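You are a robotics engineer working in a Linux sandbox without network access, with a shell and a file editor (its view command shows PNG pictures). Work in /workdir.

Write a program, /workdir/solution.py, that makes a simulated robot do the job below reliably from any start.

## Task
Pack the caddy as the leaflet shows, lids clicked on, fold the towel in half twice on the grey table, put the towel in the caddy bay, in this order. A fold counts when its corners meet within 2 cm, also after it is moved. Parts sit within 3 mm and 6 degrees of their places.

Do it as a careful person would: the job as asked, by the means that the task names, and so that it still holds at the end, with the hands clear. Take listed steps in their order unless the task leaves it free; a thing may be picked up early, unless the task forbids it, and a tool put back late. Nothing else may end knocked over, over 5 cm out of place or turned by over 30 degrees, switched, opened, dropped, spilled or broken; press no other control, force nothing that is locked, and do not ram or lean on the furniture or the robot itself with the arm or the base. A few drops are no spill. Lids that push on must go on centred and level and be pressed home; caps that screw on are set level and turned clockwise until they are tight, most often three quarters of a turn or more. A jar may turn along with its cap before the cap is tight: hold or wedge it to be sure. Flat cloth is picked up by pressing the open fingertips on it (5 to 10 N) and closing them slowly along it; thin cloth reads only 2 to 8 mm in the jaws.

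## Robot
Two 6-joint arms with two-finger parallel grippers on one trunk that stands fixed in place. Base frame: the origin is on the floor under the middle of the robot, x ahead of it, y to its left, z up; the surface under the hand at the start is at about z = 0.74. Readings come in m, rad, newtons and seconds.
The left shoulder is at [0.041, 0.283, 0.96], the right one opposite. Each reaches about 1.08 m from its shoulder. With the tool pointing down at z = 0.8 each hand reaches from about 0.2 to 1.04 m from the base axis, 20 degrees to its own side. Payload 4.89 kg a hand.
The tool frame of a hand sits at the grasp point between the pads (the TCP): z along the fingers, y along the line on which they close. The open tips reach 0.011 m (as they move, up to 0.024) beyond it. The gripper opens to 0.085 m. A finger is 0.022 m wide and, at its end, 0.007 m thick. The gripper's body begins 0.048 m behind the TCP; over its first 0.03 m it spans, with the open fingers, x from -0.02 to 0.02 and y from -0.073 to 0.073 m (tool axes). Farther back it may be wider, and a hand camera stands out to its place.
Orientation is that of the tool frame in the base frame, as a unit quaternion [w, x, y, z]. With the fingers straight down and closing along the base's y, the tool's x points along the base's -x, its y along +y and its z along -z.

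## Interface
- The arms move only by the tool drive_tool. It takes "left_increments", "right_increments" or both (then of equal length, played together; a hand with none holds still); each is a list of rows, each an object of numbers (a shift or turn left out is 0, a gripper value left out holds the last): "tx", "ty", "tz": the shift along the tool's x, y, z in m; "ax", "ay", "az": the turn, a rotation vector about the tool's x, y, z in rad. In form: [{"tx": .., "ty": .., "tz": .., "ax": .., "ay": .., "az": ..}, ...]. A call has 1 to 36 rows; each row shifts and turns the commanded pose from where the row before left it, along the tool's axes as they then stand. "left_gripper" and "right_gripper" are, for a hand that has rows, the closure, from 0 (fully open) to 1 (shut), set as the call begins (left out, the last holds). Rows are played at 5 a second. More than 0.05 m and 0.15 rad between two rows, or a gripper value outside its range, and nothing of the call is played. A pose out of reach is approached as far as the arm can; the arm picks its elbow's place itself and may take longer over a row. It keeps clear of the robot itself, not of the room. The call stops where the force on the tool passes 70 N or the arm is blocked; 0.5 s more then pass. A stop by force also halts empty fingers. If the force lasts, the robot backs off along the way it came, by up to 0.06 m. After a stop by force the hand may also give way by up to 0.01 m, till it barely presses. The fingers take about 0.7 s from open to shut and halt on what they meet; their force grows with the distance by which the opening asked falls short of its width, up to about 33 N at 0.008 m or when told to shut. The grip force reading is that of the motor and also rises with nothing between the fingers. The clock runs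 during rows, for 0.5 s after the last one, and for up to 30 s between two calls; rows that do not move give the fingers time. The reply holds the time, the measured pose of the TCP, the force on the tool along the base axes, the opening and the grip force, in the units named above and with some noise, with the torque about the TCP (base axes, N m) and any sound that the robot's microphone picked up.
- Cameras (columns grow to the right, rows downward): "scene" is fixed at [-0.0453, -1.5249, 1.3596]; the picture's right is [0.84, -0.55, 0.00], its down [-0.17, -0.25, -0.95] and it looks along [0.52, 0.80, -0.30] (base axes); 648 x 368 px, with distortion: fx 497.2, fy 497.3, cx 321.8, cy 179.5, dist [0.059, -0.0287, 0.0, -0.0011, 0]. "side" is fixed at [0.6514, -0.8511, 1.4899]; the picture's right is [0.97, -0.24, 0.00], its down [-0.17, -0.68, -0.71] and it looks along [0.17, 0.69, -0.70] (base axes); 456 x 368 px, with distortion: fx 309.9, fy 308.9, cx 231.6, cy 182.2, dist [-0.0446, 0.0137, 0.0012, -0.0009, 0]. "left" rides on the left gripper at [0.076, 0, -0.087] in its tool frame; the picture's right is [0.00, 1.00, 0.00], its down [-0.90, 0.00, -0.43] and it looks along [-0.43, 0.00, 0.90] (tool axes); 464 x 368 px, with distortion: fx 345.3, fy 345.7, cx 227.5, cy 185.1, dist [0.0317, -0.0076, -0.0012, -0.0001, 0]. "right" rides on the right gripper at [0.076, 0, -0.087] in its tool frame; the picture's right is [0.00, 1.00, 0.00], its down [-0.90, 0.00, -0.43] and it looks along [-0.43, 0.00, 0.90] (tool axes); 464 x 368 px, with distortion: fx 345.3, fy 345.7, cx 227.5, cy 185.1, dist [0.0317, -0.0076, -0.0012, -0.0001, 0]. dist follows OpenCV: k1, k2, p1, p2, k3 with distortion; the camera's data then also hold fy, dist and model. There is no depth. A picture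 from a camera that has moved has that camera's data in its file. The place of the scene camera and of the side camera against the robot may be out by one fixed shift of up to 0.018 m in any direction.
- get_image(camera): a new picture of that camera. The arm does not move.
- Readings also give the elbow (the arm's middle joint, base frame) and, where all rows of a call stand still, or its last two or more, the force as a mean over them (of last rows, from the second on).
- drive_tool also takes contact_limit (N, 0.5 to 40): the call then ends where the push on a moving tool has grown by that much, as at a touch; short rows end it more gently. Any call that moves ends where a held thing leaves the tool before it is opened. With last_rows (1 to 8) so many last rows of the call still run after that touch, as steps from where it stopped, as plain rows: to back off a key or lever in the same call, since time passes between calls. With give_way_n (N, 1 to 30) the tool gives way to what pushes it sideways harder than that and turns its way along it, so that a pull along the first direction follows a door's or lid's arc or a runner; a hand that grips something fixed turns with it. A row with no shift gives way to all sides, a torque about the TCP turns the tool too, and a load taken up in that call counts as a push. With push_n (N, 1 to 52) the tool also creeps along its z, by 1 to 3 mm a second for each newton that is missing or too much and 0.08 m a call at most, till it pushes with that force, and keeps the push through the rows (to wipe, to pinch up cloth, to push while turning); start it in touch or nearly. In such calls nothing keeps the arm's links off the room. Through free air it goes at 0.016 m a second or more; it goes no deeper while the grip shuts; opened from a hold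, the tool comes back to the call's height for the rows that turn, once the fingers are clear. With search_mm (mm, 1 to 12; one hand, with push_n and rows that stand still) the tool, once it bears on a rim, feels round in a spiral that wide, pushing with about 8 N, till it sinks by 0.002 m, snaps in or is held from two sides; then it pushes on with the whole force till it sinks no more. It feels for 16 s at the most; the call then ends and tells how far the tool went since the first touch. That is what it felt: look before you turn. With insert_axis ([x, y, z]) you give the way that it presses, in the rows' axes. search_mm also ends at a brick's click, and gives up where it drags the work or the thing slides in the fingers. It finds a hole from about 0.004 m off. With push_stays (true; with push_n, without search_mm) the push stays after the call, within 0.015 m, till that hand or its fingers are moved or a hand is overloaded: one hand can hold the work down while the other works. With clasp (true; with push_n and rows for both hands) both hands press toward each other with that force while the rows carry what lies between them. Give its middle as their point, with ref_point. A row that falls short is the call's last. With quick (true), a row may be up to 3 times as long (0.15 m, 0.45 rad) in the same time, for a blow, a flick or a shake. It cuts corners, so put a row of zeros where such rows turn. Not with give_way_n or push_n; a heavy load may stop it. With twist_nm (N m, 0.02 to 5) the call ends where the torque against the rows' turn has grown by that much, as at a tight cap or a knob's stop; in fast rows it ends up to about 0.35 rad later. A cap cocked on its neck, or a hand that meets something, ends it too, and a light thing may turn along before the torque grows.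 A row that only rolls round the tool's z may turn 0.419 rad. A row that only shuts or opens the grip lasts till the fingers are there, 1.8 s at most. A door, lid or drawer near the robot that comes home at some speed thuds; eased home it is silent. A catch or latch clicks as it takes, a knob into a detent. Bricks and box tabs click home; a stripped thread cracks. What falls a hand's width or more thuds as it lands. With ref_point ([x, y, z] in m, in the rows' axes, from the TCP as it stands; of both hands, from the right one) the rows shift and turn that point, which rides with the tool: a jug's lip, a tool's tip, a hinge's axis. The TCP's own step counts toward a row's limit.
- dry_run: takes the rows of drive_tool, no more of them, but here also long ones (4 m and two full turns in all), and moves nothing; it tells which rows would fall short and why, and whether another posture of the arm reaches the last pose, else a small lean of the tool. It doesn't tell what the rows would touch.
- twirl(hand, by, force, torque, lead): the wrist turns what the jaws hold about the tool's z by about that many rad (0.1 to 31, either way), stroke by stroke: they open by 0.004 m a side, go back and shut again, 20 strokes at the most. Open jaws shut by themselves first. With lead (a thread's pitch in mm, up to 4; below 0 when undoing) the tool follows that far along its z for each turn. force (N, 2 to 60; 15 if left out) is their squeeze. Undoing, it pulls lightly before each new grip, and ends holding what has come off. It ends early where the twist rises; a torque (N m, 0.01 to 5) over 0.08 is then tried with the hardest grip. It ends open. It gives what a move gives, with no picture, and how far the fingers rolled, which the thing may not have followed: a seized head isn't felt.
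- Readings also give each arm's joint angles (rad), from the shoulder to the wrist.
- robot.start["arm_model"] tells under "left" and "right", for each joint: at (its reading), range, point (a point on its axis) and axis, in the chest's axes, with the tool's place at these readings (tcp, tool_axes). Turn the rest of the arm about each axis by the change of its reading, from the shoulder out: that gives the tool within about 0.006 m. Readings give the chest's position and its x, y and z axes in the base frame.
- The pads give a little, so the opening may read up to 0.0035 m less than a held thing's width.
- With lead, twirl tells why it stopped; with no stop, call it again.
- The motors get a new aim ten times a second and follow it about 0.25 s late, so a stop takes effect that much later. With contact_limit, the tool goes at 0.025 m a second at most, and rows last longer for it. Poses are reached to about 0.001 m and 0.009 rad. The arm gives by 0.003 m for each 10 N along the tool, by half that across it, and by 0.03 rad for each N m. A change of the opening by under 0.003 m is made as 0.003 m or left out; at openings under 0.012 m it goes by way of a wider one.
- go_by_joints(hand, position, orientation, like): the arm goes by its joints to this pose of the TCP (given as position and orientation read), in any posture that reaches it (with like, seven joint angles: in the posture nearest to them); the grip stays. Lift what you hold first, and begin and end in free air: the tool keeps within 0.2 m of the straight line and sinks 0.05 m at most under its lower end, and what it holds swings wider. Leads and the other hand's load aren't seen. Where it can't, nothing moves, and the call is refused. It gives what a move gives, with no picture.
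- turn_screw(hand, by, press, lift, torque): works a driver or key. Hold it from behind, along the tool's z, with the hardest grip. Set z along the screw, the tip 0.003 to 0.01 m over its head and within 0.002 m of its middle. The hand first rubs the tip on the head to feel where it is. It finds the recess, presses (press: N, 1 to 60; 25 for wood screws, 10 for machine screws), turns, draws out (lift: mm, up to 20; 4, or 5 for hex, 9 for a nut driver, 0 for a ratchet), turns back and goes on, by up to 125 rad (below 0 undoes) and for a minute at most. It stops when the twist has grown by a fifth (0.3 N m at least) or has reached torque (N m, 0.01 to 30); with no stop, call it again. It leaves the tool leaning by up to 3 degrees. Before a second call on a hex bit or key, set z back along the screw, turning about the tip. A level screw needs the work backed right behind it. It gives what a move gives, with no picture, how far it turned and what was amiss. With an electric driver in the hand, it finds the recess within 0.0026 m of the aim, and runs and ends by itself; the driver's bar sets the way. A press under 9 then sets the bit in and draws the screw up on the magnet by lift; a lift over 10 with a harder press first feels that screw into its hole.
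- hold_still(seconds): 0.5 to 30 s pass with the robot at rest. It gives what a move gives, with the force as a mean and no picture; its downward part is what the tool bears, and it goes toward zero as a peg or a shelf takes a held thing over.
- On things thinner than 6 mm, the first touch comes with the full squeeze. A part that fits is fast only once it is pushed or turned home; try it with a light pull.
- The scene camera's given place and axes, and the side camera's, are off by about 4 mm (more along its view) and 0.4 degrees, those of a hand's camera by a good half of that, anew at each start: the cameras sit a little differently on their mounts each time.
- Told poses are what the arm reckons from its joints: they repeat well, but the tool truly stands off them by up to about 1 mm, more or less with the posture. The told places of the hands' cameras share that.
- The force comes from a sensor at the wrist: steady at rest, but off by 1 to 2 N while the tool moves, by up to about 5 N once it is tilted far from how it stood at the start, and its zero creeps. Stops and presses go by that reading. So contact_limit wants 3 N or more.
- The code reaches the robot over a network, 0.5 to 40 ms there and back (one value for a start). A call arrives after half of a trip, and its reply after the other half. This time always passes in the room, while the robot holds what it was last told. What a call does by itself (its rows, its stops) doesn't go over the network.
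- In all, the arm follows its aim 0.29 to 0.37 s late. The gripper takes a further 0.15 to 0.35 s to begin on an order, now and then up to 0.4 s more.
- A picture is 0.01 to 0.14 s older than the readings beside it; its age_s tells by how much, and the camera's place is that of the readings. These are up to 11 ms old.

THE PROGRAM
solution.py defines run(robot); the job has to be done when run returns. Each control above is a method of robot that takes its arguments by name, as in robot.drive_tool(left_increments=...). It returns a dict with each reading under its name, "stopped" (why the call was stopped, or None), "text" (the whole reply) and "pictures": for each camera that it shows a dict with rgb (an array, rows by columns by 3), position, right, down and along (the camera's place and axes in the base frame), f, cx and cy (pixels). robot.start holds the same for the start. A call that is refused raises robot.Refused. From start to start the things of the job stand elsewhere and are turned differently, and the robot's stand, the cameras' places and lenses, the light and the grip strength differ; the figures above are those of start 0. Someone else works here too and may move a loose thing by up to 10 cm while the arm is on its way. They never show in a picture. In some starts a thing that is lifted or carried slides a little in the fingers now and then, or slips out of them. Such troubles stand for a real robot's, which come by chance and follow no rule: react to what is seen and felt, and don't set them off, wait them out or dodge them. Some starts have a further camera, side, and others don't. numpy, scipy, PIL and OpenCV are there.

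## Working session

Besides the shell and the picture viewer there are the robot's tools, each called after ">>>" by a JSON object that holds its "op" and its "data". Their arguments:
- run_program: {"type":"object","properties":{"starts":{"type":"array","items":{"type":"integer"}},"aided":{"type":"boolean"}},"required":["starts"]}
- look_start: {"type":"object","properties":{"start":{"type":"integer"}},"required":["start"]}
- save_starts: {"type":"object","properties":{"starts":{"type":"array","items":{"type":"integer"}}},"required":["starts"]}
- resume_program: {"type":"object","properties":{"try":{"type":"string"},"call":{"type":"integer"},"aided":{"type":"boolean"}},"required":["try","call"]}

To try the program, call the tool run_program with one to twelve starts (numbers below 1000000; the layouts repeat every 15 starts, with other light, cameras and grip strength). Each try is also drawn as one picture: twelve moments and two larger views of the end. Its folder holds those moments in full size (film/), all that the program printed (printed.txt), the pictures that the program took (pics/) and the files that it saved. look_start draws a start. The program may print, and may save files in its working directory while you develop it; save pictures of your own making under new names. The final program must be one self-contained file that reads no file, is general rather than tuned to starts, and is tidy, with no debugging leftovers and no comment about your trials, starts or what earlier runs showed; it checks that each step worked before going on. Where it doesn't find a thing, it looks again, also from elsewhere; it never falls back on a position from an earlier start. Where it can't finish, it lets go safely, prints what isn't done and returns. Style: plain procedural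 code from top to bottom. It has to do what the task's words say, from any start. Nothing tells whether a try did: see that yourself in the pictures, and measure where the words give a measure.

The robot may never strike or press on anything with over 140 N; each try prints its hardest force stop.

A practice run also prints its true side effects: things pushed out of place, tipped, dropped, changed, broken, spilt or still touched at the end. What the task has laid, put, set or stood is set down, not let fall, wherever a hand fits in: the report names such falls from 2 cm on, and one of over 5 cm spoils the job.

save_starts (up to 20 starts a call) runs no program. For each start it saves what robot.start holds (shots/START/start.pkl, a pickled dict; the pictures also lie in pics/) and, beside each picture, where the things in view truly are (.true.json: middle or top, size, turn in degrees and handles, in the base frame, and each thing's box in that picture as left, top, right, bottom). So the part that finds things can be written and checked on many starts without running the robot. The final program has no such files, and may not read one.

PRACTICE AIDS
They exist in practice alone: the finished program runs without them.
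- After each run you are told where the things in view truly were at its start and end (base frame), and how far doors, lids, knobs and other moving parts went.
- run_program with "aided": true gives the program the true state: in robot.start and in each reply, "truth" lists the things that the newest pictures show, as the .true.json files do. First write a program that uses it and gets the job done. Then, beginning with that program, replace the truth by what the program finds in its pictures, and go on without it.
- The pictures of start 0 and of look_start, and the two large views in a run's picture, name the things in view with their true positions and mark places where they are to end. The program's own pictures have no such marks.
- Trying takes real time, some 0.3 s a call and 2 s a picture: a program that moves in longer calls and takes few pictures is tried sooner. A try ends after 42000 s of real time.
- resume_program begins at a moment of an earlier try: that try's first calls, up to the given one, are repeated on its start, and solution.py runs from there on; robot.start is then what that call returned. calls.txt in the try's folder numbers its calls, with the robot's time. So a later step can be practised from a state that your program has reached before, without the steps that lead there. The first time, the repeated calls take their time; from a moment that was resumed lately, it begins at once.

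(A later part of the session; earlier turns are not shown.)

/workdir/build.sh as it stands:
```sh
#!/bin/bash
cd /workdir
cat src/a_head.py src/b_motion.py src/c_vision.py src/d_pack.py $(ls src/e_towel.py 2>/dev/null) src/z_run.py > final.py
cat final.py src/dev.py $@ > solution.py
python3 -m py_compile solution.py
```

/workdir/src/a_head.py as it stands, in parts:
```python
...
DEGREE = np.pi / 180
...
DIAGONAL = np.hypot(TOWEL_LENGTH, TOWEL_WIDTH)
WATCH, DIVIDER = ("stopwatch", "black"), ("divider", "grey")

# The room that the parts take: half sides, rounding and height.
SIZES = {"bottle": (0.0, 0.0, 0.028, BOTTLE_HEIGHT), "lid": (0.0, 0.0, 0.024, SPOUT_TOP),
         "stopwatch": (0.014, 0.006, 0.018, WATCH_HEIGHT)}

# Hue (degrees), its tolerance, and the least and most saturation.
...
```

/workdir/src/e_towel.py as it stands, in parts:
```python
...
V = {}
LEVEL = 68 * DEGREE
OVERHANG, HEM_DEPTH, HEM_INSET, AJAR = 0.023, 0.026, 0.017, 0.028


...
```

```bash
cd /workdir && python3 - <<'E'
s=open('src/e_towel.py').read()
s=s.replace('''LEVEL = 68 * DEGREE
OVERHANG, HEM_DEPTH, HEM_INSET, AJAR = 0.023, 0.026, 0.017, 0.028
''','')
open('src/e_towel.py','w').write(s)
h=open('src/a_head.py').read()
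h=h.replace('''WATCH, DIVIDER = ("stopwatch", "black"), ("divider", "grey")
''','''WATCH, DIVIDER = ("stopwatch", "black"), ("divider", "grey")

# The grip on the towel's faces where its hem overhangs the table.
LEVEL = 68 * DEGREE
OVERHANG, HEM_DEPTH, HEM_INSET, AJAR = 0.023, 0.026, 0.017, 0.028
''')
open('src/a_head.py','w').write(h)
E
./build.sh && cat fake.py && python3 t_towel.py 2>&1 | tail -40
```

```text
# kinematic stand-in: catches coding errors and reach problems offline (no physics, no real pictures)
import json,sys,time,pickle
import numpy as np
src=open('/workdir/final.py').read()
exec(src); np.set_printoptions(precision=3,suppress=True,linewidth=200)
note=lambda *a:None
LOG=[]
class Fake:
    def __init__(s):
        s.p={'left':np.array([.58,.21,1.06]),'right':np.array([.68,-.38,1.04])}; s.R={h:POINTING_DOWN.copy() for h in HANDS}; s.o={h:.085 for h in HANDS}; s.t=0; s.start=s.rep()
    def rep(s):
        r={'text':'heard: snap','stopped':None,'t':s.t}
        for h in HANDS:
            x,y,z,w=Rotation.from_matrix(s.R[h]).as_quat(); r.update({h+'_position':s.p[h].copy(),h+'_orientation':[w,x,y,z],h+'_opening':s.o[h],h+'_force':[0,0,0]})
        return r
    def drive_tool(s,**k):
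        n=0
        for h in HANDS:
            if h+'_gripper' in k:
                s.o[h]=.085*(1-k[h+'_gripper'])
                if len(k[h+'_increments'])==1 and s.o[h]<.06 and round(s.o[h]+.008,4) in (NECK,LID_WIDTH,WATCH_LENGTH,WATCH_WIDTH): s.o[h]+=.008
                if s.o[h]<.002: s.o[h]=.003
            rows=k.get(h+'_increments',[]); n=max(n,len(rows))
            for r in rows:
                d=np.array([r.get(a,0) for a in('tx','ty','tz')]); a=np.array([r.get(a,0) for a in('ax','ay','az')])
                assert length(d)<=.05 and length(a)<=.15,(d,a)
                s.p[h]=s.p[h]+s.R[h]@d; s.R[h]=s.R[h]@Rotation.from_rotvec(a).as_matrix()
                state['reply']=s.rep(); pose=pose_of(h); LOG.append((h,pose,state['held'] and state['held']['thing']))
                if spare_reach(h,pose)<0: print('  out of reach',h,pose,spare_reach(h,pose),sys._getframe(4).f_code.co_name)
        s.t+=n*.2+.5
        return s.rep()
def layout(s):
    T=json.load(open(f'/workdir/shots/{s}/pics/000_scene.true.json'))['things']; g=lambda n:[x for x in T if x['name']==n]
    b=g('caddy bay')[0]; robot=Fake(); state.clear()
    state.update(robot=robot,reply=robot.start,heard='',held=None,mouth={},order=list(COLOURS),caddy=np.array([*b['top'][:2],np.radians(b['yaw']+90)]),rack=np.array([*g('caddy divider')[1]['centre'][:2],0]),stowed=set(),loose={})
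    tw=g('towel')[0]; cs=np.array(tw['corners'])[:,:2]; state['towel']=np.concatenate([np.linspace(a,b,8) for a,b in zip(cs,np.roll(cs,1,0))]); state['tw']=tw; state['bay0']=np.array(b['top'][:2])
    for k,n in(('bottle','sports bottle'),('lid','bottle lid')):
        for c,x in zip(COLOURS,g(n)): state['loose'][k,c]=np.array([*x['centre'][:2],0])
    w=g('black stopwatch')[0]; state['loose'][WATCH]=np.array([*w['centre'][:2],wrapped(np.radians(w['yaw']+90))])
model check 4.343047302853703 4.33
0 0.02 169 max q4 4.49 [5] (np.float64(0.011789285841965919), 'right', (0.683, -0.458, 0.807, 0.073, 0.694, -0.105))
9 0.02 168 max q4 4.49 [5] (np.float64(0.004172713385765452), 'right', (0.68, -0.589, 0.816, -0.018, 1.047, 0.017))
11 0.076 169 max q4 4.64 [5] (np.float64(0.004172713385765872), 'right', (0.709, -0.399, 0.816, -0.037, 1.047, 0.035))
4 0.02 170 max q4 4.49 [5] (np.float64(0.004419439752986726), 'right', (0.698, -0.539, 0.812, 0.0, 0.96, 0.0))
7 0.02 168 max q4 4.49 [5] (np.float64(0.004172713385765116), 'right', (0.73, -0.451, 0.816, 0.0, 1.047, 0.0))
2 0.02 168 max q4 4.49 [5] (np.float64(0.004419439752985789), 'right', (0.693, -0.49, 0.812, 0.067, 0.958, -0.07))
5 0.068 169 max q4 4.62 [5] (np.float64(0.0044194397529864204), 'right', (0.73, -0.4, 0.812, 0.0, 0.96, 0.0))
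14 0.074 168 max q4 4.63 [5] (np.float64(0.011789285841963813), 'right', (0.716, -0.401, 0.807, -0.024, 0.698, 0.035))
```

>>> {"op": "run_program", "data": {"starts": [24,25,26,27,28,29,30,31,32,33,34,35], "aided": true}}

```text
start 24: the program ran to its end; ended at 740 s after 471 calls; force stops 0; side effects: none; picture: runs/014_start24/film.png
truly, at the start (base frame, m): training caddy middle [0.75, -0.524, 0.77], turned -89.0 degrees; caddy divider middle [0.965, -0.424, 0.782], turned -90.0 degrees; caddy divider middle [0.965, -0.46, 0.782], turned -90.0 degrees; caddy divider middle [0.965, -0.496, 0.782], turned -90.0 degrees; black stopwatch middle [0.886, -0.768, 0.75], turned 74.0 degrees; sports bottle middle [0.857, -0.064, 0.81], turned 41.0 degrees; sports bottle middle [0.923, -0.272, 0.81], turned -129.0 degrees; sports bottle middle [0.995, -0.119, 0.81], turned -101.0 degrees; sports bottle middle [1.016, 0.011, 0.81], turned -29.0 degrees; bottle lid middle [0.723, -0.012, 0.757], turned -169.0 degrees; bottle lid middle [0.73, -0.138, 0.757], turned 172.0 degrees; bottle lid middle [0.823, -0.276, 0.757], turned -6.0 degrees; bottle lid middle [0.652, -0.223, 0.757], turned -81.0 degrees; towel middle [0.788, 0.179, 0.757], its own corners [[0.855, 0.273, 0.744], [0.87, 0.116, 0.742], [0.766, 0.089, 0.79], [0.622, 0.268, 0.743]], 41% lying open; grey table top [0.945, -0.225, 0.74], turned -90.0 degrees; caddy bay top [0.716, -0.497, 0.744], turned -89.0 degrees
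truly, at the end (base frame, m): training caddy middle [0.751, -0.524, 0.77], turned -89.0 degrees; caddy divider middle [0.844, -0.428, 0.782], turned -89.0 degrees; caddy divider middle [0.845, -0.496, 0.782], turned -89.0 degrees; caddy divider middle [0.846, -0.563, 0.782], turned -89.0 degrees; black stopwatch middle [0.692, -0.661, 0.754], turned -89.0 degrees; sports bottle middle [0.846, -0.392, 0.814], turned 28.0 degrees; sports bottle middle [0.846, -0.462, 0.814], turned -130.0 degrees; sports bottle middle [0.847, -0.529, 0.814], turned -109.0 degrees; sports bottle middle [0.848, -0.598, 0.814], turned -46.0 degrees; bottle lid middle [0.846, -0.392, 0.889], turned 155.0 degrees; bottle lid middle [0.846, -0.462, 0.889], turned 160.0 degrees; bottle lid middle [0.847, -0.529, 0.889], turned -5.0 degrees; bottle lid middle [0.848, -0.598, 0.889], turned -86.0 degrees; towel middle [0.796, 0.08, 0.751], its own corners [[0.801, -0.017, 0.743], [0.674, 0.008, 0.743], [0.747, 0.266, 0.743], [0.812, 0.24, 0.747]], 43% lying open; grey table top [0.945, -0.225, 0.74], turned -90.0 degrees; caddy bay top [0.716, -0.497, 0.744], turned -89.0 degrees

start 25: the program ran to its end; ended at 814 s after 514 calls; force stops 0; side effects: tc towel on the floor; picture: runs/014_start25/film.png
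truly, at the start (base frame, m): training caddy middle [0.764, -0.369, 0.77], turned -91.0 degrees; caddy divider middle [0.965, -0.274, 0.782], turned -90.0 degrees; caddy divider middle [0.965, -0.31, 0.782], turned -90.0 degrees; caddy divider middle [0.965, -0.346, 0.782], turned -90.0 degrees; black stopwatch middle [0.961, -0.437, 0.75], turned -22.0 degrees; sports bottle middle [0.864, -0.087, 0.81], turned 76.0 degrees; sports bottle middle [0.869, 0.178, 0.81], turned -94.0 degrees; sports bottle middle [1.033, 0.132, 0.81], turned 143.0 degrees; sports bottle middle [0.851, 0.008, 0.81], turned -10.0 degrees; bottle lid middle [0.733, -0.128, 0.757], turned 131.0 degrees; bottle lid middle [0.732, 0.019, 0.757], turned -66.0 degrees; bottle lid middle [0.953, -0.116, 0.757], turned -127.0 degrees; bottle lid middle [0.967, 0.043, 0.757], turned -169.0 degrees; towel middle [0.797, 0.349, 0.756], its own corners [[0.841, 0.455, 0.743], [0.896, 0.293, 0.743], [0.783, 0.316, 0.778], [0.61, 0.401, 0.743]], 42% lying open; grey table top [0.945, -0.075, 0.74], turned -90.0 degrees; caddy bay top [0.731, -0.341, 0.744], turned -91.0 degrees
truly, at the end (base frame, m): training caddy middle [0.764, -0.369, 0.77], turned -91.0 degrees; caddy divider middle [0.861, -0.276, 0.782], turned -91.0 degrees; caddy divider middle [0.859, -0.343, 0.782], turned -91.0 degrees; caddy divider middle [0.857, -0.411, 0.782], turned -91.0 degrees; black stopwatch middle [0.701, -0.503, 0.754], turned -92.0 degrees; sports bottle middle [0.861, -0.241, 0.814], turned 61.0 degrees; sports bottle middle [0.86, -0.308, 0.814], turned -125.0 degrees; sports bottle middle [0.86, -0.379, 0.814], turned 112.0 degrees; sports bottle middle [0.856, -0.444, 0.814], turned -33.0 degrees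; bottle lid middle [0.861, -0.241, 0.889], turned 118.0 degrees; bottle lid middle [0.86, -0.308, 0.889], turned -90.0 degrees; bottle lid middle [0.86, -0.379, 0.889], turned -138.0 degrees; bottle lid middle [0.856, -0.444, 0.889], turned 166.0 degrees; towel middle [0.578, 0.088, 0.016], its own corners [[0.631, 0.252, 0.007], [0.645, 0.015, 0.011], [0.546, -0.088, 0.027], [0.615, 0.167, 0.04]], 28% lying open; grey table top [0.945, -0.075, 0.74], turned -90.0 degrees; caddy bay top [0.73, -0.341, 0.744], turned -91.0 degrees

start 26: the program ran to its end; ended at 899 s after 542 calls; force stops 0; side effects: tc towel is still touched; picture: runs/014_start26/film.png
truly, at the start (base frame, m): training caddy middle [0.778, -0.333, 0.77], turned -88.0 degrees; caddy divider middle [0.965, -0.224, 0.782], turned -90.0 degrees; caddy divider middle [0.965, -0.26, 0.782], turned -90.0 degrees; caddy divider middle [0.965, -0.296, 0.782], turned -90.0 degrees; black stopwatch middle [0.886, -0.586, 0.75], turned -71.0 degrees; sports bottle middle [0.977, -0.112, 0.81], turned -65.0 degrees; sports bottle middle [0.662, 0.051, 0.81], turned -147.0 degrees; sports bottle middle [0.831, 0.045, 0.81], turned -83.0 degrees; sports bottle middle [0.963, 0.119, 0.81], turned -25.0 degrees; bottle lid middle [0.842, 0.18, 0.757], turned 168.0 degrees; bottle lid middle [0.788, -0.094, 0.757], turned -141.0 degrees; bottle lid middle [0.693, 0.184, 0.757], turned -128.0 degrees; bottle lid middle [0.879, -0.054, 0.757], turned 169.0 degrees; towel middle [0.835, 0.397, 0.757], its own corners [[0.86, 0.486, 0.743], [0.942, 0.344, 0.746], [0.829, 0.284, 0.783], [0.651, 0.443, 0.743]], 40% lying open; grey table top [0.945, -0.025, 0.74], turned -90.0 degrees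; caddy bay top [0.743, -0.307, 0.744], turned -88.0 degrees
truly, at the end (base frame, m): training caddy middle [0.777, -0.333, 0.77], turned -88.0 degrees; caddy divider middle [0.868, -0.234, 0.782], turned -88.0 degrees; caddy divider middle [0.871, -0.303, 0.782], turned -88.0 degrees; caddy divider middle [0.873, -0.37, 0.782], turned -88.0 degrees; black stopwatch middle [0.723, -0.471, 0.754], turned -88.0 degrees; sports bottle middle [0.867, -0.202, 0.814], turned -72.0 degrees; sports bottle middle [0.868, -0.267, 0.814], turned -178.0 degrees; sports bottle middle [0.872, -0.336, 0.814], turned -103.0 degrees; sports bottle middle [0.877, -0.405, 0.814], turned -47.0 degrees; bottle lid middle [0.867, -0.202, 0.889], turned 137.0 degrees; bottle lid middle [0.868, -0.267, 0.889], turned -153.0 degrees; bottle lid middle [0.872, -0.336, 0.889], turned -161.0 degrees; bottle lid middle [0.877, -0.405, 0.889], turned 156.0 degrees; towel middle [0.885, 0.017, 0.753], its own corners [[0.962, 0.201, 0.78], [0.842, 0.002, 0.749], [0.834, -0.064, 0.743], [0.721, -0.073, 0.743]], 43% lying open; grey table top [0.945, -0.025, 0.74], turned -90.0 degrees; caddy bay top [0.742, -0.307, 0.744], turned -88.0 degrees

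start 27: the program ran to its end; ended at 843 s after 524 calls; force stops 0; side effects: none; picture: runs/014_start27/film.png
truly, at the start (base frame, m): training caddy middle [0.761, -0.395, 0.77], turned -84.0 degrees; caddy divider middle [0.965, -0.224, 0.782], turned -90.0 degrees; caddy divider middle [0.965, -0.26, 0.782], turned -90.0 degrees; caddy divider middle [0.965, -0.296, 0.782], turned -90.0 degrees; black stopwatch middle [0.972, -0.38, 0.75], turned -154.0 degrees; sports bottle middle [0.725, -0.128, 0.81], turned -108.0 degrees; sports bottle middle [0.799, -0.015, 0.81], turned 115.0 degrees; sports bottle middle [1.038, -0.076, 0.81], turned 89.0 degrees; sports bottle middle [0.92, -0.006, 0.81], turned 98.0 degrees; bottle lid middle [0.878, 0.157, 0.757], turned -149.0 degrees; bottle lid middle [0.732, 0.133, 0.757], turned -67.0 degrees; bottle lid middle [0.675, -0.007, 0.757], turned -171.0 degrees; bottle lid middle [0.897, -0.099, 0.757], turned 44.0 degrees; towel middle [0.859, 0.318, 0.756], its own corners [[0.93, 0.416, 0.743], [0.938, 0.256, 0.743], [0.853, 0.263, 0.773], [0.692, 0.411, 0.743]], 41% lying open; grey table top [0.945, -0.025, 0.74], turned -90.0 degrees; caddy bay top [0.724, -0.372, 0.744], turned -84.0 degrees
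truly, at the end (base frame, m): training caddy middle [0.76, -0.394, 0.77], turned -83.0 degrees; caddy divider middle [0.843, -0.288, 0.782], turned -83.0 degrees; caddy divider middle [0.852, -0.356, 0.782], turned -84.0 degrees; caddy divider middle [0.859, -0.424, 0.782], turned -84.0 degrees; black stopwatch middle [0.717, -0.536, 0.754], turned -83.0 degrees; sports bottle middle [0.839, -0.254, 0.814], turned -111.0 degrees; sports bottle middle [0.846, -0.32, 0.814], turned 103.0 degrees; sports bottle middle [0.855, -0.389, 0.814], turned 79.0 degrees; sports bottle middle [0.862, -0.456, 0.814], turned 86.0 degrees; bottle lid middle [0.839, -0.254, 0.889], turned -173.0 degrees; bottle lid middle [0.846, -0.32, 0.889], turned -78.0 degrees; bottle lid middle [0.855, -0.389, 0.889], turned 173.0 degrees; bottle lid middle [0.862, -0.456, 0.889], turned 38.0 degrees; towel middle [0.761, 0.121, 0.754], its own corners [[0.655, 0.016, 0.743], [0.788, -0.015, 0.749], [0.742, 0.098, 0.767], [0.779, 0.308, 0.756]], 39% lying open; grey table top [0.945, -0.025, 0.74], turned -90.0 degrees; caddy bay top [0.723, -0.371, 0.744], turned -83.0 degrees

start 28: the program ran to its end; ended at 755 s after 475 calls; force stops 0; side effects: none; picture: runs/014_start28/film.png
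truly, at the start (base frame, m): training caddy middle [0.767, -0.477, 0.77], turned -89.0 degrees; caddy divider middle [0.965, -0.424, 0.782], turned -90.0 degrees; caddy divider middle [0.965, -0.46, 0.782], turned -90.0 degrees; caddy divider middle [0.965, -0.496, 0.782], turned -90.0 degrees; black stopwatch middle [0.902, -0.708, 0.75], turned 11.0 degrees; sports bottle middle [0.904, -0.064, 0.81], turned 96.0 degrees; sports bottle middle [0.861, -0.235, 0.81], turned -55.0 degrees; sports bottle middle [0.701, -0.241, 0.81], turned 72.0 degrees; sports bottle middle [0.947, -0.193, 0.81], turned -88.0 degrees; bottle lid middle [0.777, -0.143, 0.757], turned 144.0 degrees; bottle lid middle [0.98, -0.276, 0.757], turned -65.0 degrees; bottle lid middle [0.669, -0.055, 0.757], turned -155.0 degrees; bottle lid middle [0.802, -0.037, 0.757], turned -94.0 degrees; towel middle [0.823, 0.186, 0.758], its own corners [[0.888, 0.278, 0.743], [0.902, 0.121, 0.743], [0.806, 0.122, 0.809], [0.656, 0.267, 0.743]], 39% lying open; grey table top [0.945, -0.225, 0.74], turned -90.0 degrees; caddy bay top [0.732, -0.45, 0.744], turned -89.0 degrees
truly, at the end (base frame, m): training caddy middle [0.766, -0.478, 0.77], turned -89.0 degrees; caddy divider middle [0.859, -0.382, 0.782], turned -89.0 degrees; caddy divider middle [0.86, -0.449, 0.782], turned -90.0 degrees; caddy divider middle [0.861, -0.518, 0.782], turned -89.0 degrees; black stopwatch middle [0.708, -0.615, 0.754], turned -89.0 degrees; sports bottle middle [0.861, -0.349, 0.814], turned 80.0 degrees; sports bottle middle [0.859, -0.416, 0.814], turned -58.0 degrees; sports bottle middle [0.86, -0.485, 0.814], turned 70.0 degrees; sports bottle middle [0.863, -0.552, 0.814], turned -94.0 degrees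; bottle lid middle [0.861, -0.349, 0.889], turned 134.0 degrees; bottle lid middle [0.859, -0.416, 0.889], turned -65.0 degrees; bottle lid middle [0.86, -0.485, 0.889], turned -175.0 degrees; bottle lid middle [0.863, -0.552, 0.889], turned -112.0 degrees; towel middle [0.816, 0.021, 0.746], its own corners [[0.59, -0.076, 0.743], [0.682, 0.182, 0.747], [1.024, 0.117, 0.743], [0.916, -0.101, 0.753]], 73% lying open; grey table top [0.945, -0.225, 0.74], turned -90.0 degrees; caddy bay top [0.732, -0.451, 0.744], turned -89.0 degrees

start 29: the program ran to its end; ended at 754 s after 464 calls; force stops 0; side effects: tc towel on the floor; picture: runs/014_start29/film.png
truly, at the start (base frame, m): training caddy middle [0.757, -0.336, 0.77], turned -88.0 degrees; caddy divider middle [0.965, -0.274, 0.782], turned -90.0 degrees; caddy divider middle [0.965, -0.31, 0.782], turned -90.0 degrees; caddy divider middle [0.965, -0.346, 0.782], turned -90.0 degrees; black stopwatch middle [0.973, -0.444, 0.75], turned 143.0 degrees; sports bottle middle [1.017, -0.046, 0.81], turned -141.0 degrees; sports bottle middle [0.729, -0.088, 0.81], turned -31.0 degrees; sports bottle middle [0.828, -0.101, 0.81], turned 156.0 degrees; sports bottle middle [0.698, 0.025, 0.81], turned 102.0 degrees; bottle lid middle [0.998, 0.133, 0.757], turned 96.0 degrees; bottle lid middle [0.965, -0.192, 0.757], turned 130.0 degrees; bottle lid middle [0.908, 0.124, 0.757], turned 125.0 degrees; bottle lid middle [0.823, 0.002, 0.757], turned -69.0 degrees; towel middle [0.798, 0.34, 0.756], its own corners [[0.865, 0.443, 0.743], [0.878, 0.291, 0.742], [0.72, 0.183, 0.743], [0.653, 0.434, 0.743]], 41% lying open; grey table top [0.945, -0.075, 0.74], turned -90.0 degrees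; caddy bay top [0.723, -0.31, 0.744], turned -88.0 degrees
truly, at the end (base frame, m): training caddy middle [0.758, -0.336, 0.77], turned -88.0 degrees; caddy divider middle [0.851, -0.306, 0.782], turned -88.0 degrees; caddy divider middle [0.854, -0.373, 0.782], turned -88.0 degrees; caddy divider middle [0.94, -0.392, 0.742], turned 123.0 degrees; black stopwatch middle [0.703, -0.473, 0.754], turned -88.0 degrees; sports bottle middle [0.85, -0.204, 0.814], turned -154.0 degrees; sports bottle middle [0.85, -0.271, 0.814], turned -45.0 degrees; sports bottle middle [0.852, -0.34, 0.814], turned 146.0 degrees; sports bottle middle [0.857, -0.406, 0.814], turned 77.0 degrees; bottle lid middle [0.85, -0.204, 0.889], turned 70.0 degrees; bottle lid middle [0.85, -0.271, 0.889], turned 127.0 degrees; bottle lid middle [0.852, -0.34, 0.889], turned 98.0 degrees; bottle lid middle [0.857, -0.406, 0.889], turned -87.0 degrees; towel middle [0.561, 0.084, 0.015], its own corners [[0.624, -0.015, 0.005], [0.625, 0.228, 0.003], [0.473, 0.19, 0.01], [0.465, -0.078, 0.006]], 37% lying open; grey table top [0.945, -0.075, 0.74], turned -90.0 degrees; caddy bay top [0.723, -0.31, 0.744], turned -88.0 degrees

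start 30: the program ran to its end; ended at 724 s after 464 calls; force stops 0; side effects: tc towel on the floor; picture: runs/014_start30/film.png
truly, at the start (base frame, m): training caddy middle [0.761, -0.401, 0.77], turned -96.0 degrees; caddy divider middle [0.965, -0.324, 0.782], turned -90.0 degrees; caddy divider middle [0.965, -0.36, 0.782], turned -90.0 degrees; caddy divider middle [0.965, -0.396, 0.782], turned -90.0 degrees; black stopwatch middle [0.979, -0.491, 0.75], turned 51.0 degrees; sports bottle middle [0.974, -0.049, 0.81], turned -85.0 degrees; sports bottle middle [0.888, 0.075, 0.81], turned -27.0 degrees; sports bottle middle [0.688, -0.097, 0.81], turned 63.0 degrees; sports bottle middle [0.865, -0.153, 0.81], turned 165.0 degrees; bottle lid middle [0.695, 0.067, 0.757], turned -177.0 degrees; bottle lid middle [0.953, -0.162, 0.757], turned 137.0 degrees; bottle lid middle [0.793, 0.036, 0.757], turned -35.0 degrees; bottle lid middle [0.786, -0.068, 0.757], turned 29.0 degrees; towel middle [0.829, 0.267, 0.755], its own corners [[0.889, 0.351, 0.743], [0.908, 0.199, 0.743], [0.805, 0.199, 0.796], [0.671, 0.371, 0.743]], 42% lying open; grey table top [0.945, -0.125, 0.74], turned -90.0 degrees; caddy bay top [0.73, -0.37, 0.744], turned -96.0 degrees
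truly, at the end (base frame, m): training caddy middle [0.761, -0.401, 0.77], turned -96.0 degrees; caddy divider middle [0.866, -0.317, 0.782], turned -96.0 degrees; caddy divider middle [0.859, -0.384, 0.782], turned -96.0 degrees; caddy divider middle [0.851, -0.452, 0.782], turned -96.0 degrees; black stopwatch middle [0.686, -0.53, 0.754], turned -96.0 degrees; sports bottle middle [0.87, -0.283, 0.814], turned -105.0 degrees; sports bottle middle [0.863, -0.352, 0.814], turned -57.0 degrees; sports bottle middle [0.856, -0.416, 0.814], turned 39.0 degrees; sports bottle middle [0.847, -0.486, 0.814], turned 149.0 degrees; bottle lid middle [0.87, -0.283, 0.889], turned 149.0 degrees; bottle lid middle [0.863, -0.352, 0.889], turned 122.0 degrees; bottle lid middle [0.856, -0.416, 0.889], turned -64.0 degrees; bottle lid middle [0.847, -0.486, 0.889], turned 7.0 degrees; towel middle [0.58, 0.037, 0.016], its own corners [[0.616, 0.194, 0.003], [0.655, -0.057, 0.003], [0.55, -0.122, 0.038], [0.565, 0.149, 0.034]], 30% lying open; grey table top [0.945, -0.125, 0.74], turned -90.0 degrees; caddy bay top [0.73, -0.37, 0.744], turned -96.0 degrees

start 31: the program ran to its end; ended at 799 s after 511 calls; force stops 0; side effects: none; picture: runs/014_start31/film.png
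truly, at the start (base frame, m): training caddy middle [0.761, -0.446, 0.77], turned -94.0 degrees; caddy divider middle [0.965, -0.374, 0.782], turned -90.0 degrees; caddy divider middle [0.965, -0.41, 0.782], turned -90.0 degrees; caddy divider middle [0.965, -0.446, 0.782], turned -90.0 degrees; black stopwatch middle [0.991, -0.564, 0.75], turned 61.0 degrees; sports bottle middle [1.068, 0.045, 0.81], turned -91.0 degrees; sports bottle middle [1.016, -0.297, 0.81], turned 11.0 degrees; sports bottle middle [0.755, 0.022, 0.81], turned 39.0 degrees; sports bottle middle [0.969, -0.03, 0.81], turned -19.0 degrees; bottle lid middle [0.688, -0.177, 0.757], turned 40.0 degrees; bottle lid middle [0.868, -0.135, 0.757], turned -15.0 degrees; bottle lid middle [0.775, -0.079, 0.757], turned 149.0 degrees; bottle lid middle [0.83, -0.22, 0.757], turned -128.0 degrees; towel middle [0.798, 0.245, 0.756], its own corners [[0.873, 0.335, 0.746], [0.881, 0.179, 0.743], [0.746, 0.131, 0.762], [0.642, 0.351, 0.743]], 42% lying open; grey table top [0.945, -0.175, 0.74], turned -90.0 degrees; caddy bay top [0.73, -0.416, 0.744], turned -94.0 degrees
truly, at the end (base frame, m): training caddy middle [0.762, -0.446, 0.77], turned -94.0 degrees; caddy divider middle [0.858, -0.356, 0.817], turned -94.0 degrees; caddy divider middle [0.858, -0.426, 0.782], turned -94.0 degrees; caddy divider middle [0.853, -0.493, 0.782], turned -95.0 degrees; black stopwatch middle [0.691, -0.576, 0.754], turned -95.0 degrees; sports bottle middle [0.866, -0.325, 0.814], turned -113.0 degrees; sports bottle middle [0.863, -0.391, 0.814], turned 7.0 degrees; sports bottle middle [0.856, -0.458, 0.814], turned 7.0 degrees; sports bottle middle [0.852, -0.527, 0.814], turned -30.0 degrees;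 bottle lid middle [0.866, -0.325, 0.889], turned 25.0 degrees; bottle lid middle [0.863, -0.391, 0.889], turned -30.0 degrees; bottle lid middle [0.856, -0.458, 0.889], turned -149.0 degrees; bottle lid middle [0.852, -0.527, 0.889], turned -135.0 degrees; towel middle [0.8, 0.019, 0.745], its own corners [[0.981, 0.13, 0.743], [0.981, -0.103, 0.759], [0.575, -0.081, 0.738], [0.644, 0.188, 0.743]], 86% lying open; grey table top [0.945, -0.175, 0.74], turned -90.0 degrees; caddy bay top [0.73, -0.416, 0.744], turned -94.0 degrees

start 32: the program ran to its end; ended at 722 s after 430 calls; force stops 0; side effects: none; picture: runs/014_start32/film.png
truly, at the start (base frame, m): training caddy middle [0.769, -0.433, 0.77], turned -94.0 degrees; caddy divider middle [0.965, -0.324, 0.782], turned -90.0 degrees; caddy divider middle [0.965, -0.36, 0.782], turned -90.0 degrees; caddy divider middle [0.965, -0.396, 0.782], turned -90.0 degrees; black stopwatch middle [0.969, -0.593, 0.75], turned -96.0 degrees; sports bottle middle [0.823, 0.06, 0.81], turned 23.0 degrees; sports bottle middle [0.989, -0.078, 0.81], turned 22.0 degrees; sports bottle middle [0.656, -0.039, 0.81], turned -32.0 degrees; sports bottle middle [1.054, 0.056, 0.81], turned 107.0 degrees; bottle lid middle [0.668, 0.046, 0.757], turned 158.0 degrees; bottle lid middle [0.77, -0.057, 0.757], turned -74.0 degrees; bottle lid middle [0.918, -0.17, 0.757], turned -143.0 degrees; bottle lid middle [0.69, -0.134, 0.757], turned -141.0 degrees; towel middle [0.854, 0.268, 0.756], its own corners [[0.921, 0.364, 0.743], [0.934, 0.206, 0.743], [0.834, 0.229, 0.787], [0.688, 0.36, 0.743]], 41% lying open; grey table top [0.945, -0.125, 0.74], turned -90.0 degrees; caddy bay top [0.737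, -0.403, 0.744], turned -94.0 degrees
truly, at the end (base frame, m): training caddy middle [0.769, -0.434, 0.77], turned -94.0 degrees; caddy divider middle [0.87, -0.346, 0.782], turned -94.0 degrees; caddy divider middle [0.865, -0.413, 0.782], turned -94.0 degrees; caddy divider middle [0.861, -0.481, 0.782], turned -94.0 degrees; black stopwatch middle [0.701, -0.565, 0.754], turned -94.0 degrees; sports bottle middle [0.874, -0.311, 0.814], turned -5.0 degrees; sports bottle middle [0.87, -0.38, 0.814], turned 0.0 degrees; sports bottle middle [0.864, -0.449, 0.814], turned -64.0 degrees; sports bottle middle [0.861, -0.516, 0.814], turned 78.0 degrees; bottle lid middle [0.874, -0.311, 0.889], turned 125.0 degrees; bottle lid middle [0.87, -0.38, 0.889], turned -96.0 degrees; bottle lid middle [0.864, -0.449, 0.889], turned -155.0 degrees; bottle lid middle [0.861, -0.516, 0.889], turned 124.0 degrees; towel middle [0.713, -0.411, 0.764], its own corners [[0.654, -0.497, 0.755], [0.659, -0.502, 0.758], [0.657, -0.501, 0.772], [0.654, -0.505, 0.747]], 22% lying open; grey table top [0.945, -0.125, 0.74], turned -90.0 degrees; caddy bay top [0.737, -0.404, 0.744], turned -94.0 degrees

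start 33: the program ran to its end; ended at 775 s after 498 calls; force stops 0; side effects: none; picture: runs/014_start33/film.png
truly, at the start (base frame, m): training caddy middle [0.77, -0.474, 0.77], turned -87.0 degrees; caddy divider middle [0.965, -0.374, 0.782], turned -90.0 degrees; caddy divider middle [0.965, -0.41, 0.782], turned -90.0 degrees; caddy divider middle [0.965, -0.446, 0.782], turned -90.0 degrees; black stopwatch middle [0.973, -0.536, 0.75], turned 9.0 degrees; sports bottle middle [0.858, -0.229, 0.81], turned 112.0 degrees; sports bottle middle [1.034, 0.133, 0.81], turned 106.0 degrees; sports bottle middle [0.951, -0.066, 0.81], turned -102.0 degrees; sports bottle middle [0.956, -0.201, 0.81], turned -54.0 degrees; bottle lid middle [0.831, -0.035, 0.757], turned -54.0 degrees; bottle lid middle [0.725, -0.146, 0.757], turned -106.0 degrees; bottle lid middle [0.737, -0.227, 0.757], turned -169.0 degrees; bottle lid middle [0.691, -0.051, 0.757], turned -165.0 degrees; towel middle [0.816, 0.234, 0.756], its own corners [[0.887, 0.331, 0.744], [0.895, 0.172, 0.743], [0.808, 0.181, 0.785], [0.65, 0.316, 0.743]], 40% lying open; grey table top [0.945, -0.175, 0.74], turned -90.0 degrees; caddy bay top [0.735, -0.448, 0.744], turned -87.0 degrees
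truly, at the end (base frame, m): training caddy middle [0.77, -0.473, 0.77], turned -88.0 degrees; caddy divider middle [0.861, -0.373, 0.782], turned -88.0 degrees; caddy divider middle [0.864, -0.441, 0.782], turned -88.0 degrees; caddy divider middle [0.867, -0.509, 0.782], turned -88.0 degrees; black stopwatch middle [0.717, -0.61, 0.754], turned -87.0 degrees; sports bottle middle [0.859, -0.34, 0.814], turned 110.0 degrees; sports bottle middle [0.862, -0.406, 0.814], turned 82.0 degrees; sports bottle middle [0.866, -0.475, 0.814], turned -113.0 degrees; sports bottle middle [0.868, -0.545, 0.814], turned -57.0 degrees; bottle lid middle [0.859, -0.34, 0.889], turned -71.0 degrees; bottle lid middle [0.862, -0.406, 0.889], turned -146.0 degrees; bottle lid middle [0.866, -0.475, 0.889], turned -171.0 degrees; bottle lid middle [0.868, -0.545, 0.889], turned 178.0 degrees; towel middle [0.74, 0.115, 0.753], its own corners [[0.792, -0.033, 0.743], [0.592, 0.027, 0.75], [0.713, 0.274, 0.743], [0.745, 0.18, 0.742]], 45% lying open; grey table top [0.945, -0.175, 0.74], turned -90.0 degrees; caddy bay top [0.735, -0.447, 0.744], turned -88.0 degrees

start 34: the program ran to its end; ended at 696 s after 441 calls; force stops 0; side effects: none; picture: runs/014_start34/film.png
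truly, at the start (base frame, m): training caddy middle [0.77, -0.477, 0.77], turned -90.0 degrees; caddy divider middle [0.965, -0.424, 0.782], turned -90.0 degrees; caddy divider middle [0.965, -0.46, 0.782], turned -90.0 degrees; caddy divider middle [0.965, -0.496, 0.782], turned -90.0 degrees; black stopwatch middle [0.901, -0.753, 0.75], turned -17.0 degrees; sports bottle middle [0.914, -0.261, 0.81], turned -102.0 degrees; sports bottle middle [0.927, 0.035, 0.81], turned -37.0 degrees; sports bottle middle [1.006, -0.257, 0.81], turned 91.0 degrees; sports bottle middle [0.946, -0.064, 0.81], turned 97.0 degrees; bottle lid middle [0.69, -0.228, 0.757], turned 74.0 degrees; bottle lid middle [0.664, -0.039, 0.757], turned -147.0 degrees; bottle lid middle [0.849, -0.073, 0.757], turned -64.0 degrees; bottle lid middle [0.798, -0.2, 0.757], turned 117.0 degrees; towel middle [0.789, 0.164, 0.756], its own corners [[0.856, 0.259, 0.744], [0.876, 0.1, 0.743], [0.751, 0.115, 0.81], [0.619, 0.256, 0.743]], 42% lying open; caddy bay top [0.736, -0.449, 0.744], turned -90.0 degrees
truly, at the end (base frame, m): training caddy middle [0.769, -0.477, 0.77], turned -90.0 degrees; caddy divider middle [0.863, -0.381, 0.782], turned -90.0 degrees; caddy divider middle [0.863, -0.449, 0.782], turned -90.0 degrees; caddy divider middle [0.864, -0.517, 0.782], turned -90.0 degrees; black stopwatch middle [0.71, -0.612, 0.754], turned -90.0 degrees; sports bottle middle [0.865, -0.347, 0.814], turned -104.0 degrees; sports bottle middle [0.969, 0.034, 0.81], turned -40.0 degrees; sports bottle middle [0.864, -0.482, 0.814], turned 90.0 degrees; sports bottle middle [0.866, -0.55, 0.814], turned 139.0 degrees; bottle lid middle [0.865, -0.347, 0.889], turned 69.0 degrees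; bottle lid middle [0.774, 0.017, 0.757], turned 143.0 degrees; bottle lid middle [0.864, -0.482, 0.889], turned -79.0 degrees; bottle lid middle [0.866, -0.55, 0.889], turned 110.0 degrees; towel middle [0.729, -0.453, 0.757], its own corners [[0.667, -0.557, 0.756], [0.671, -0.546, 0.76], [0.681, -0.55, 0.77], [0.664, -0.566, 0.747]], 26% lying open; grey table top [0.945, -0.225, 0.74], turned -90.0 degrees; caddy bay top [0.735, -0.449, 0.744], turned -90.0 degrees

start 35: the program ran to its end; ended at 780 s after 482 calls; force stops 0; side effects: tc towel is still touched; picture: runs/014_start35/film.png
truly, at the start (base frame, m): training caddy middle [0.775, -0.338, 0.77], turned -90.0 degrees; caddy divider middle [0.965, -0.274, 0.782], turned -90.0 degrees; caddy divider middle [0.965, -0.31, 0.782], turned -90.0 degrees; caddy divider middle [0.965, -0.346, 0.782], turned -90.0 degrees; black stopwatch middle [0.81, -0.577, 0.75], turned 104.0 degrees; sports bottle middle [0.992, -0.093, 0.81], turned -69.0 degrees; sports bottle middle [0.966, 0.038, 0.81], turned -141.0 degrees; sports bottle middle [0.867, -0.088, 0.81], turned 94.0 degrees; sports bottle middle [0.706, -0.121, 0.81], turned 110.0 degrees; bottle lid middle [0.917, 0.169, 0.757], turned -11.0 degrees; bottle lid middle [0.67, 0.022, 0.757], turned 123.0 degrees; bottle lid middle [0.837, 0.047, 0.757], turned -20.0 degrees; bottle lid middle [0.78, -0.032, 0.757], turned 0.0 degrees; towel middle [0.795, 0.348, 0.756], its own corners [[0.863, 0.45, 0.744], [0.872, 0.287, 0.743], [0.744, 0.201, 0.743], [0.622, 0.431, 0.743]], 44% lying open; grey table top [0.945, -0.075, 0.74], turned -90.0 degrees; caddy bay top [0.741, -0.31, 0.744], turned -90.0 degrees
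truly, at the end (base frame, m): training caddy middle [0.775, -0.338, 0.77], turned -90.0 degrees; caddy divider middle [0.869, -0.243, 0.782], turned -90.0 degrees; caddy divider middle [0.869, -0.31, 0.782], turned -90.0 degrees; caddy divider middle [0.87, -0.378, 0.782], turned -90.0 degrees; black stopwatch middle [0.715, -0.473, 0.754], turned -90.0 degrees; sports bottle middle [0.87, -0.209, 0.814], turned -81.0 degrees; sports bottle middle [0.872, -0.276, 0.814], turned -160.0 degrees; sports bottle middle [0.871, -0.344, 0.814], turned 80.0 degrees; sports bottle middle [0.871, -0.411, 0.814], turned 95.0 degrees; bottle lid middle [0.87, -0.209, 0.889], turned -43.0 degrees; bottle lid middle [0.872, -0.276, 0.889], turned 97.0 degrees; bottle lid middle [0.871, -0.344, 0.889], turned -43.0 degrees; bottle lid middle [0.871, -0.411, 0.889], turned -20.0 degrees; towel middle [0.802, 0.083, 0.749], its own corners [[0.568, 0.034, 0.737], [0.643, 0.065, 0.743], [0.981, 0.171, 0.794], [0.973, -0.039, 0.753]], 61% lying open; grey table top [0.945, -0.075, 0.74], turned -90.0 degrees; caddy bay top [0.741, -0.31, 0.744], turned -90.0 degrees
```

```bash
cd /workdir && cat tc.py tl.sh && for s in 24 25 26 27 28 29 30 31 32 33 34 35; do echo "== $s"; grep -E "Trying again|GAVE UP|Not done|PACKED|variant|wall|Traceback" runs/014_start$s/log.txt | cut -c1-200; done
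```

```text
import sys,re
run=sys.argv[1]
for s in sys.argv[2].split(','):
    L=open(f'runs/{run}_start{s}/log.txt').read().split('PACKED')[-1].splitlines()
    print('==',s); n=0
    lo,hi=(int(x) for x in sys.argv[3].split('-')) if len(sys.argv)>3 else (0,9999)
    for l in L:
        m=re.match(r'\[ *[\d.]+ c(\d+)\] *(.*)',l)
        if not m or not lo<=int(m[1])<=hi: continue
        t=m[2].replace('array(','').replace(')','').replace('(','')
        if t.startswith('holding'):
            v=re.findall(r"'(\w)\w+', ([\d.]+), \[([^\]]*)\]",t); t='   h '+' '.join(f"{a}{float(b)*1000:.1f}[{','.join(str(round(float(x))) for x in c.split(','))}]" for a,b,c in v)
            print(t,end=''); continue
        if t.startswith(('heap corners','triangle corners','variant','!')) and len(sys.argv)<5: continue
        t=re.sub(r'(\d\.\d{3})\d+',r'\1',t).replace(', ',',').replace('PEEK ','')
        t=re.sub(r' +',' ',t); t=re.sub(r' open [\d.]+','',t)
        print('\n'+m[1],t[:170],end='')
    print()
#!/bin/bash
# towel log: tl.sh run start [pattern]
sed -n '/PACKED/,$p' runs/$1_start$2/log.txt | grep -E "${3:-.}" | sed -E 's/array\(//g; s/([0-9]\.[0-9]{3})[0-9]+/\1/g; s/, /,/g; s/ +/ /g' | cut -c1-${4:-230}
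== 24
[ 440.7 c256] PACKED
[ 440.7 c256] variant 0 {'bite': 0.038, 'bite2': 0.03, 'tilt2': 15, 'offset': 0.035, 'drag': 0, 'tilt3': 60} middle 0.0200
[ 577.1 c357] Trying again: the towel's hem doesn't come to lie over the table's edge
[ 637.6 c409] Trying again: the towel's hem doesn't come to lie over the table's edge
[ 725.8 c466] Trying again: can't make out a short side of the towel
[ 739.6 c471] wall 3405.2612
== 25
[ 584.1 c345] PACKED
[ 584.1 c345] variant 1 {'bite': 0.048, 'bite2': 0.03, 'tilt2': 30, 'offset': 0.062, 'drag': 0, 'tilt3': 60} middle 0.0393
[ 730.6 c448] Trying again: the towel's hem doesn't come to lie over the table's edge
[ 794.7 c500] Trying again: the towel's hem doesn't come to lie over the table's edge
[ 812.3 c513] Trying again: the towel isn't in the fingers
[ 814.0 c514] wall 3038.7959
== 26
[ 463.9 c276] PACKED
[ 463.9 c276] variant 2 {'bite': 0.038, 'bite2': 0.04, 'tilt2': 15, 'offset': 0.035, 'drag': 1, 'tilt3': 60} middle 0.0763
[ 697.5 c422] Trying again: can't make out a short side of the towel
[ 798.7 c483] Trying again: can't make out a short side of the towel
[ 899.5 c542] wall 5554.6160
== 27
[ 307.2 c178] Trying again: what the hand held slipped out of the fingers
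[ 534.2 c311] PACKED
[ 534.2 c311] variant 3 {'bite': 0.048, 'bite2': 0.04, 'tilt2': 15, 'offset': 0.062, 'drag': 1, 'tilt3': 60} middle 0.0253
[ 673.4 c410] Trying again: the towel's hem doesn't come to lie over the table's edge
[ 736.2 c462] Trying again: the towel's hem doesn't come to lie over the table's edge
[ 828.6 c519] Trying again: can't make out a short side of the towel
[ 842.5 c524] wall 3930.1557
== 28
[ 475.9 c278] PACKED
[ 475.9 c278] variant 4 {'bite': 0.038, 'bite2': 0.03, 'tilt2': 30, 'offset': 0.035, 'drag': 0, 'tilt3': 40} middle 0.0200
[ 604.3 c369] Trying again: the towel's hem doesn't come to lie over the table's edge
[ 669.1 c421] Trying again: the towel's hem doesn't come to lie over the table's edge
[ 755.1 c475] wall 3349.4174
== 29
[  38.9 c25] Trying again: what the hand held slipped out of the fingers
[ 112.0 c68] Trying again: no divider seen in the rack
[ 122.5 c75] Trying again: no divider seen in the rack
[ 133.0 c82] Trying again: no divider seen in the rack
[ 135.7 c85] GAVE UP gave up after several tries
[ 532.9 c302] PACKED
[ 532.9 c302] variant 5 {'bite': 0.048, 'bite2': 0.03, 'tilt2': 15, 'offset': 0.062, 'drag': 0, 'tilt3': 40} middle 0.0727
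[ 667.2 c398] Trying again: the towel's hem doesn't come to lie over the table's edge
[ 732.2 c450] Trying again: the towel's hem doesn't come to lie over the table's edge
[ 752.0 c463] Trying again: the towel isn't in the fingers
[ 753.6 c464] wall 2889.8939
== 30
[ 513.2 c305] PACKED
[ 513.2 c305] variant 6 {'bite': 0.038, 'bite2': 0.04, 'tilt2': 15, 'offset': 0.035, 'drag': 1, 'tilt3': 40} middle 0.0200
[ 650.2 c405] Trying again: the towel's hem doesn't come to lie over the table's edge
[ 712.6 c457] Trying again: the towel's hem doesn't come to lie over the table's edge
[ 721.8 c463] Trying again: the towel isn't where it was seen
[ 724.0 c464] wall 2786.0649
== 31
[  99.6 c65] Trying again: what the hand held slipped out of the fingers
[ 110.4 c72] Trying again: no divider seen in the rack
[ 120.2 c79] Trying again: no divider seen in the rack
[ 122.5 c82] GAVE UP gave up after several tries
[ 207.0 c126] Trying again: what the hand held slipped out of the fingers
[ 504.3 c299] PACKED
[ 504.3 c299] variant 7 {'bite': 0.048, 'bite2': 0.04, 'tilt2': 30, 'offset': 0.062, 'drag': 1, 'tilt3': 40} middle 0.0200
[ 656.0 c405] Trying again: the towel's hem doesn't come to lie over the table's edge
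[ 716.1 c457] Trying again: the towel's hem doesn't come to lie over the table's edge
[ 799.0 c511] wall 3751.5984
== 32
[ 459.4 c256] Trying again: what the hand held slipped out of the fingers
[ 499.1 c284] PACKED
[ 499.1 c284] variant 8 {'bite': 0.038, 'bite2': 0.03, 'tilt2': 15, 'offset': 0.035, 'drag': 0, 'tilt3': 55} middle 0.0200
[ 721.7 c430] wall 3232.4878
== 33
[ 510.0 c304] PACKED
[ 510.0 c304] variant 9 {'bite': 0.048, 'bite2': 0.03, 'tilt2': 15, 'offset': 0.062, 'drag': 0, 'tilt3': 55} middle 0.0200
[ 643.8 c403] Trying again: the towel's hem doesn't come to lie over the table's edge
[ 703.3 c455] Trying again: the towel's hem doesn't come to lie over the table's edge
[ 761.1 c493] Trying again: can't make out a short side of the towel
[ 775.4 c498] wall 3446.6335
== 34
[ 197.4 c120] Trying again: the caddy isn't where it was seen
[ 233.5 c142] Trying again: the caddy isn't where it was seen
[ 269.8 c164] Trying again: the caddy isn't where it was seen
[ 281.9 c171] GAVE UP gave up after several tries
[ 479.7 c294] PACKED
[ 479.7 c294] variant 10 {'bite': 0.038, 'bite2': 0.04, 'tilt2': 30, 'offset': 0.035, 'drag': 1, 'tilt3': 55} middle 0.0200
[ 695.5 c441] wall 3319.1311
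== 35
[ 484.8 c277] PACKED
[ 484.8 c277] variant 11 {'bite': 0.048, 'bite2': 0.04, 'tilt2': 15, 'offset': 0.062, 'drag': 1, 'tilt3': 55} middle 0.0684
[ 625.1 c376] Trying again: the towel's hem doesn't come to lie over the table's edge
[ 690.9 c428] Trying again: the towel's hem doesn't come to lie over the table's edge
[ 780.2 c482] wall 3699.4859
```

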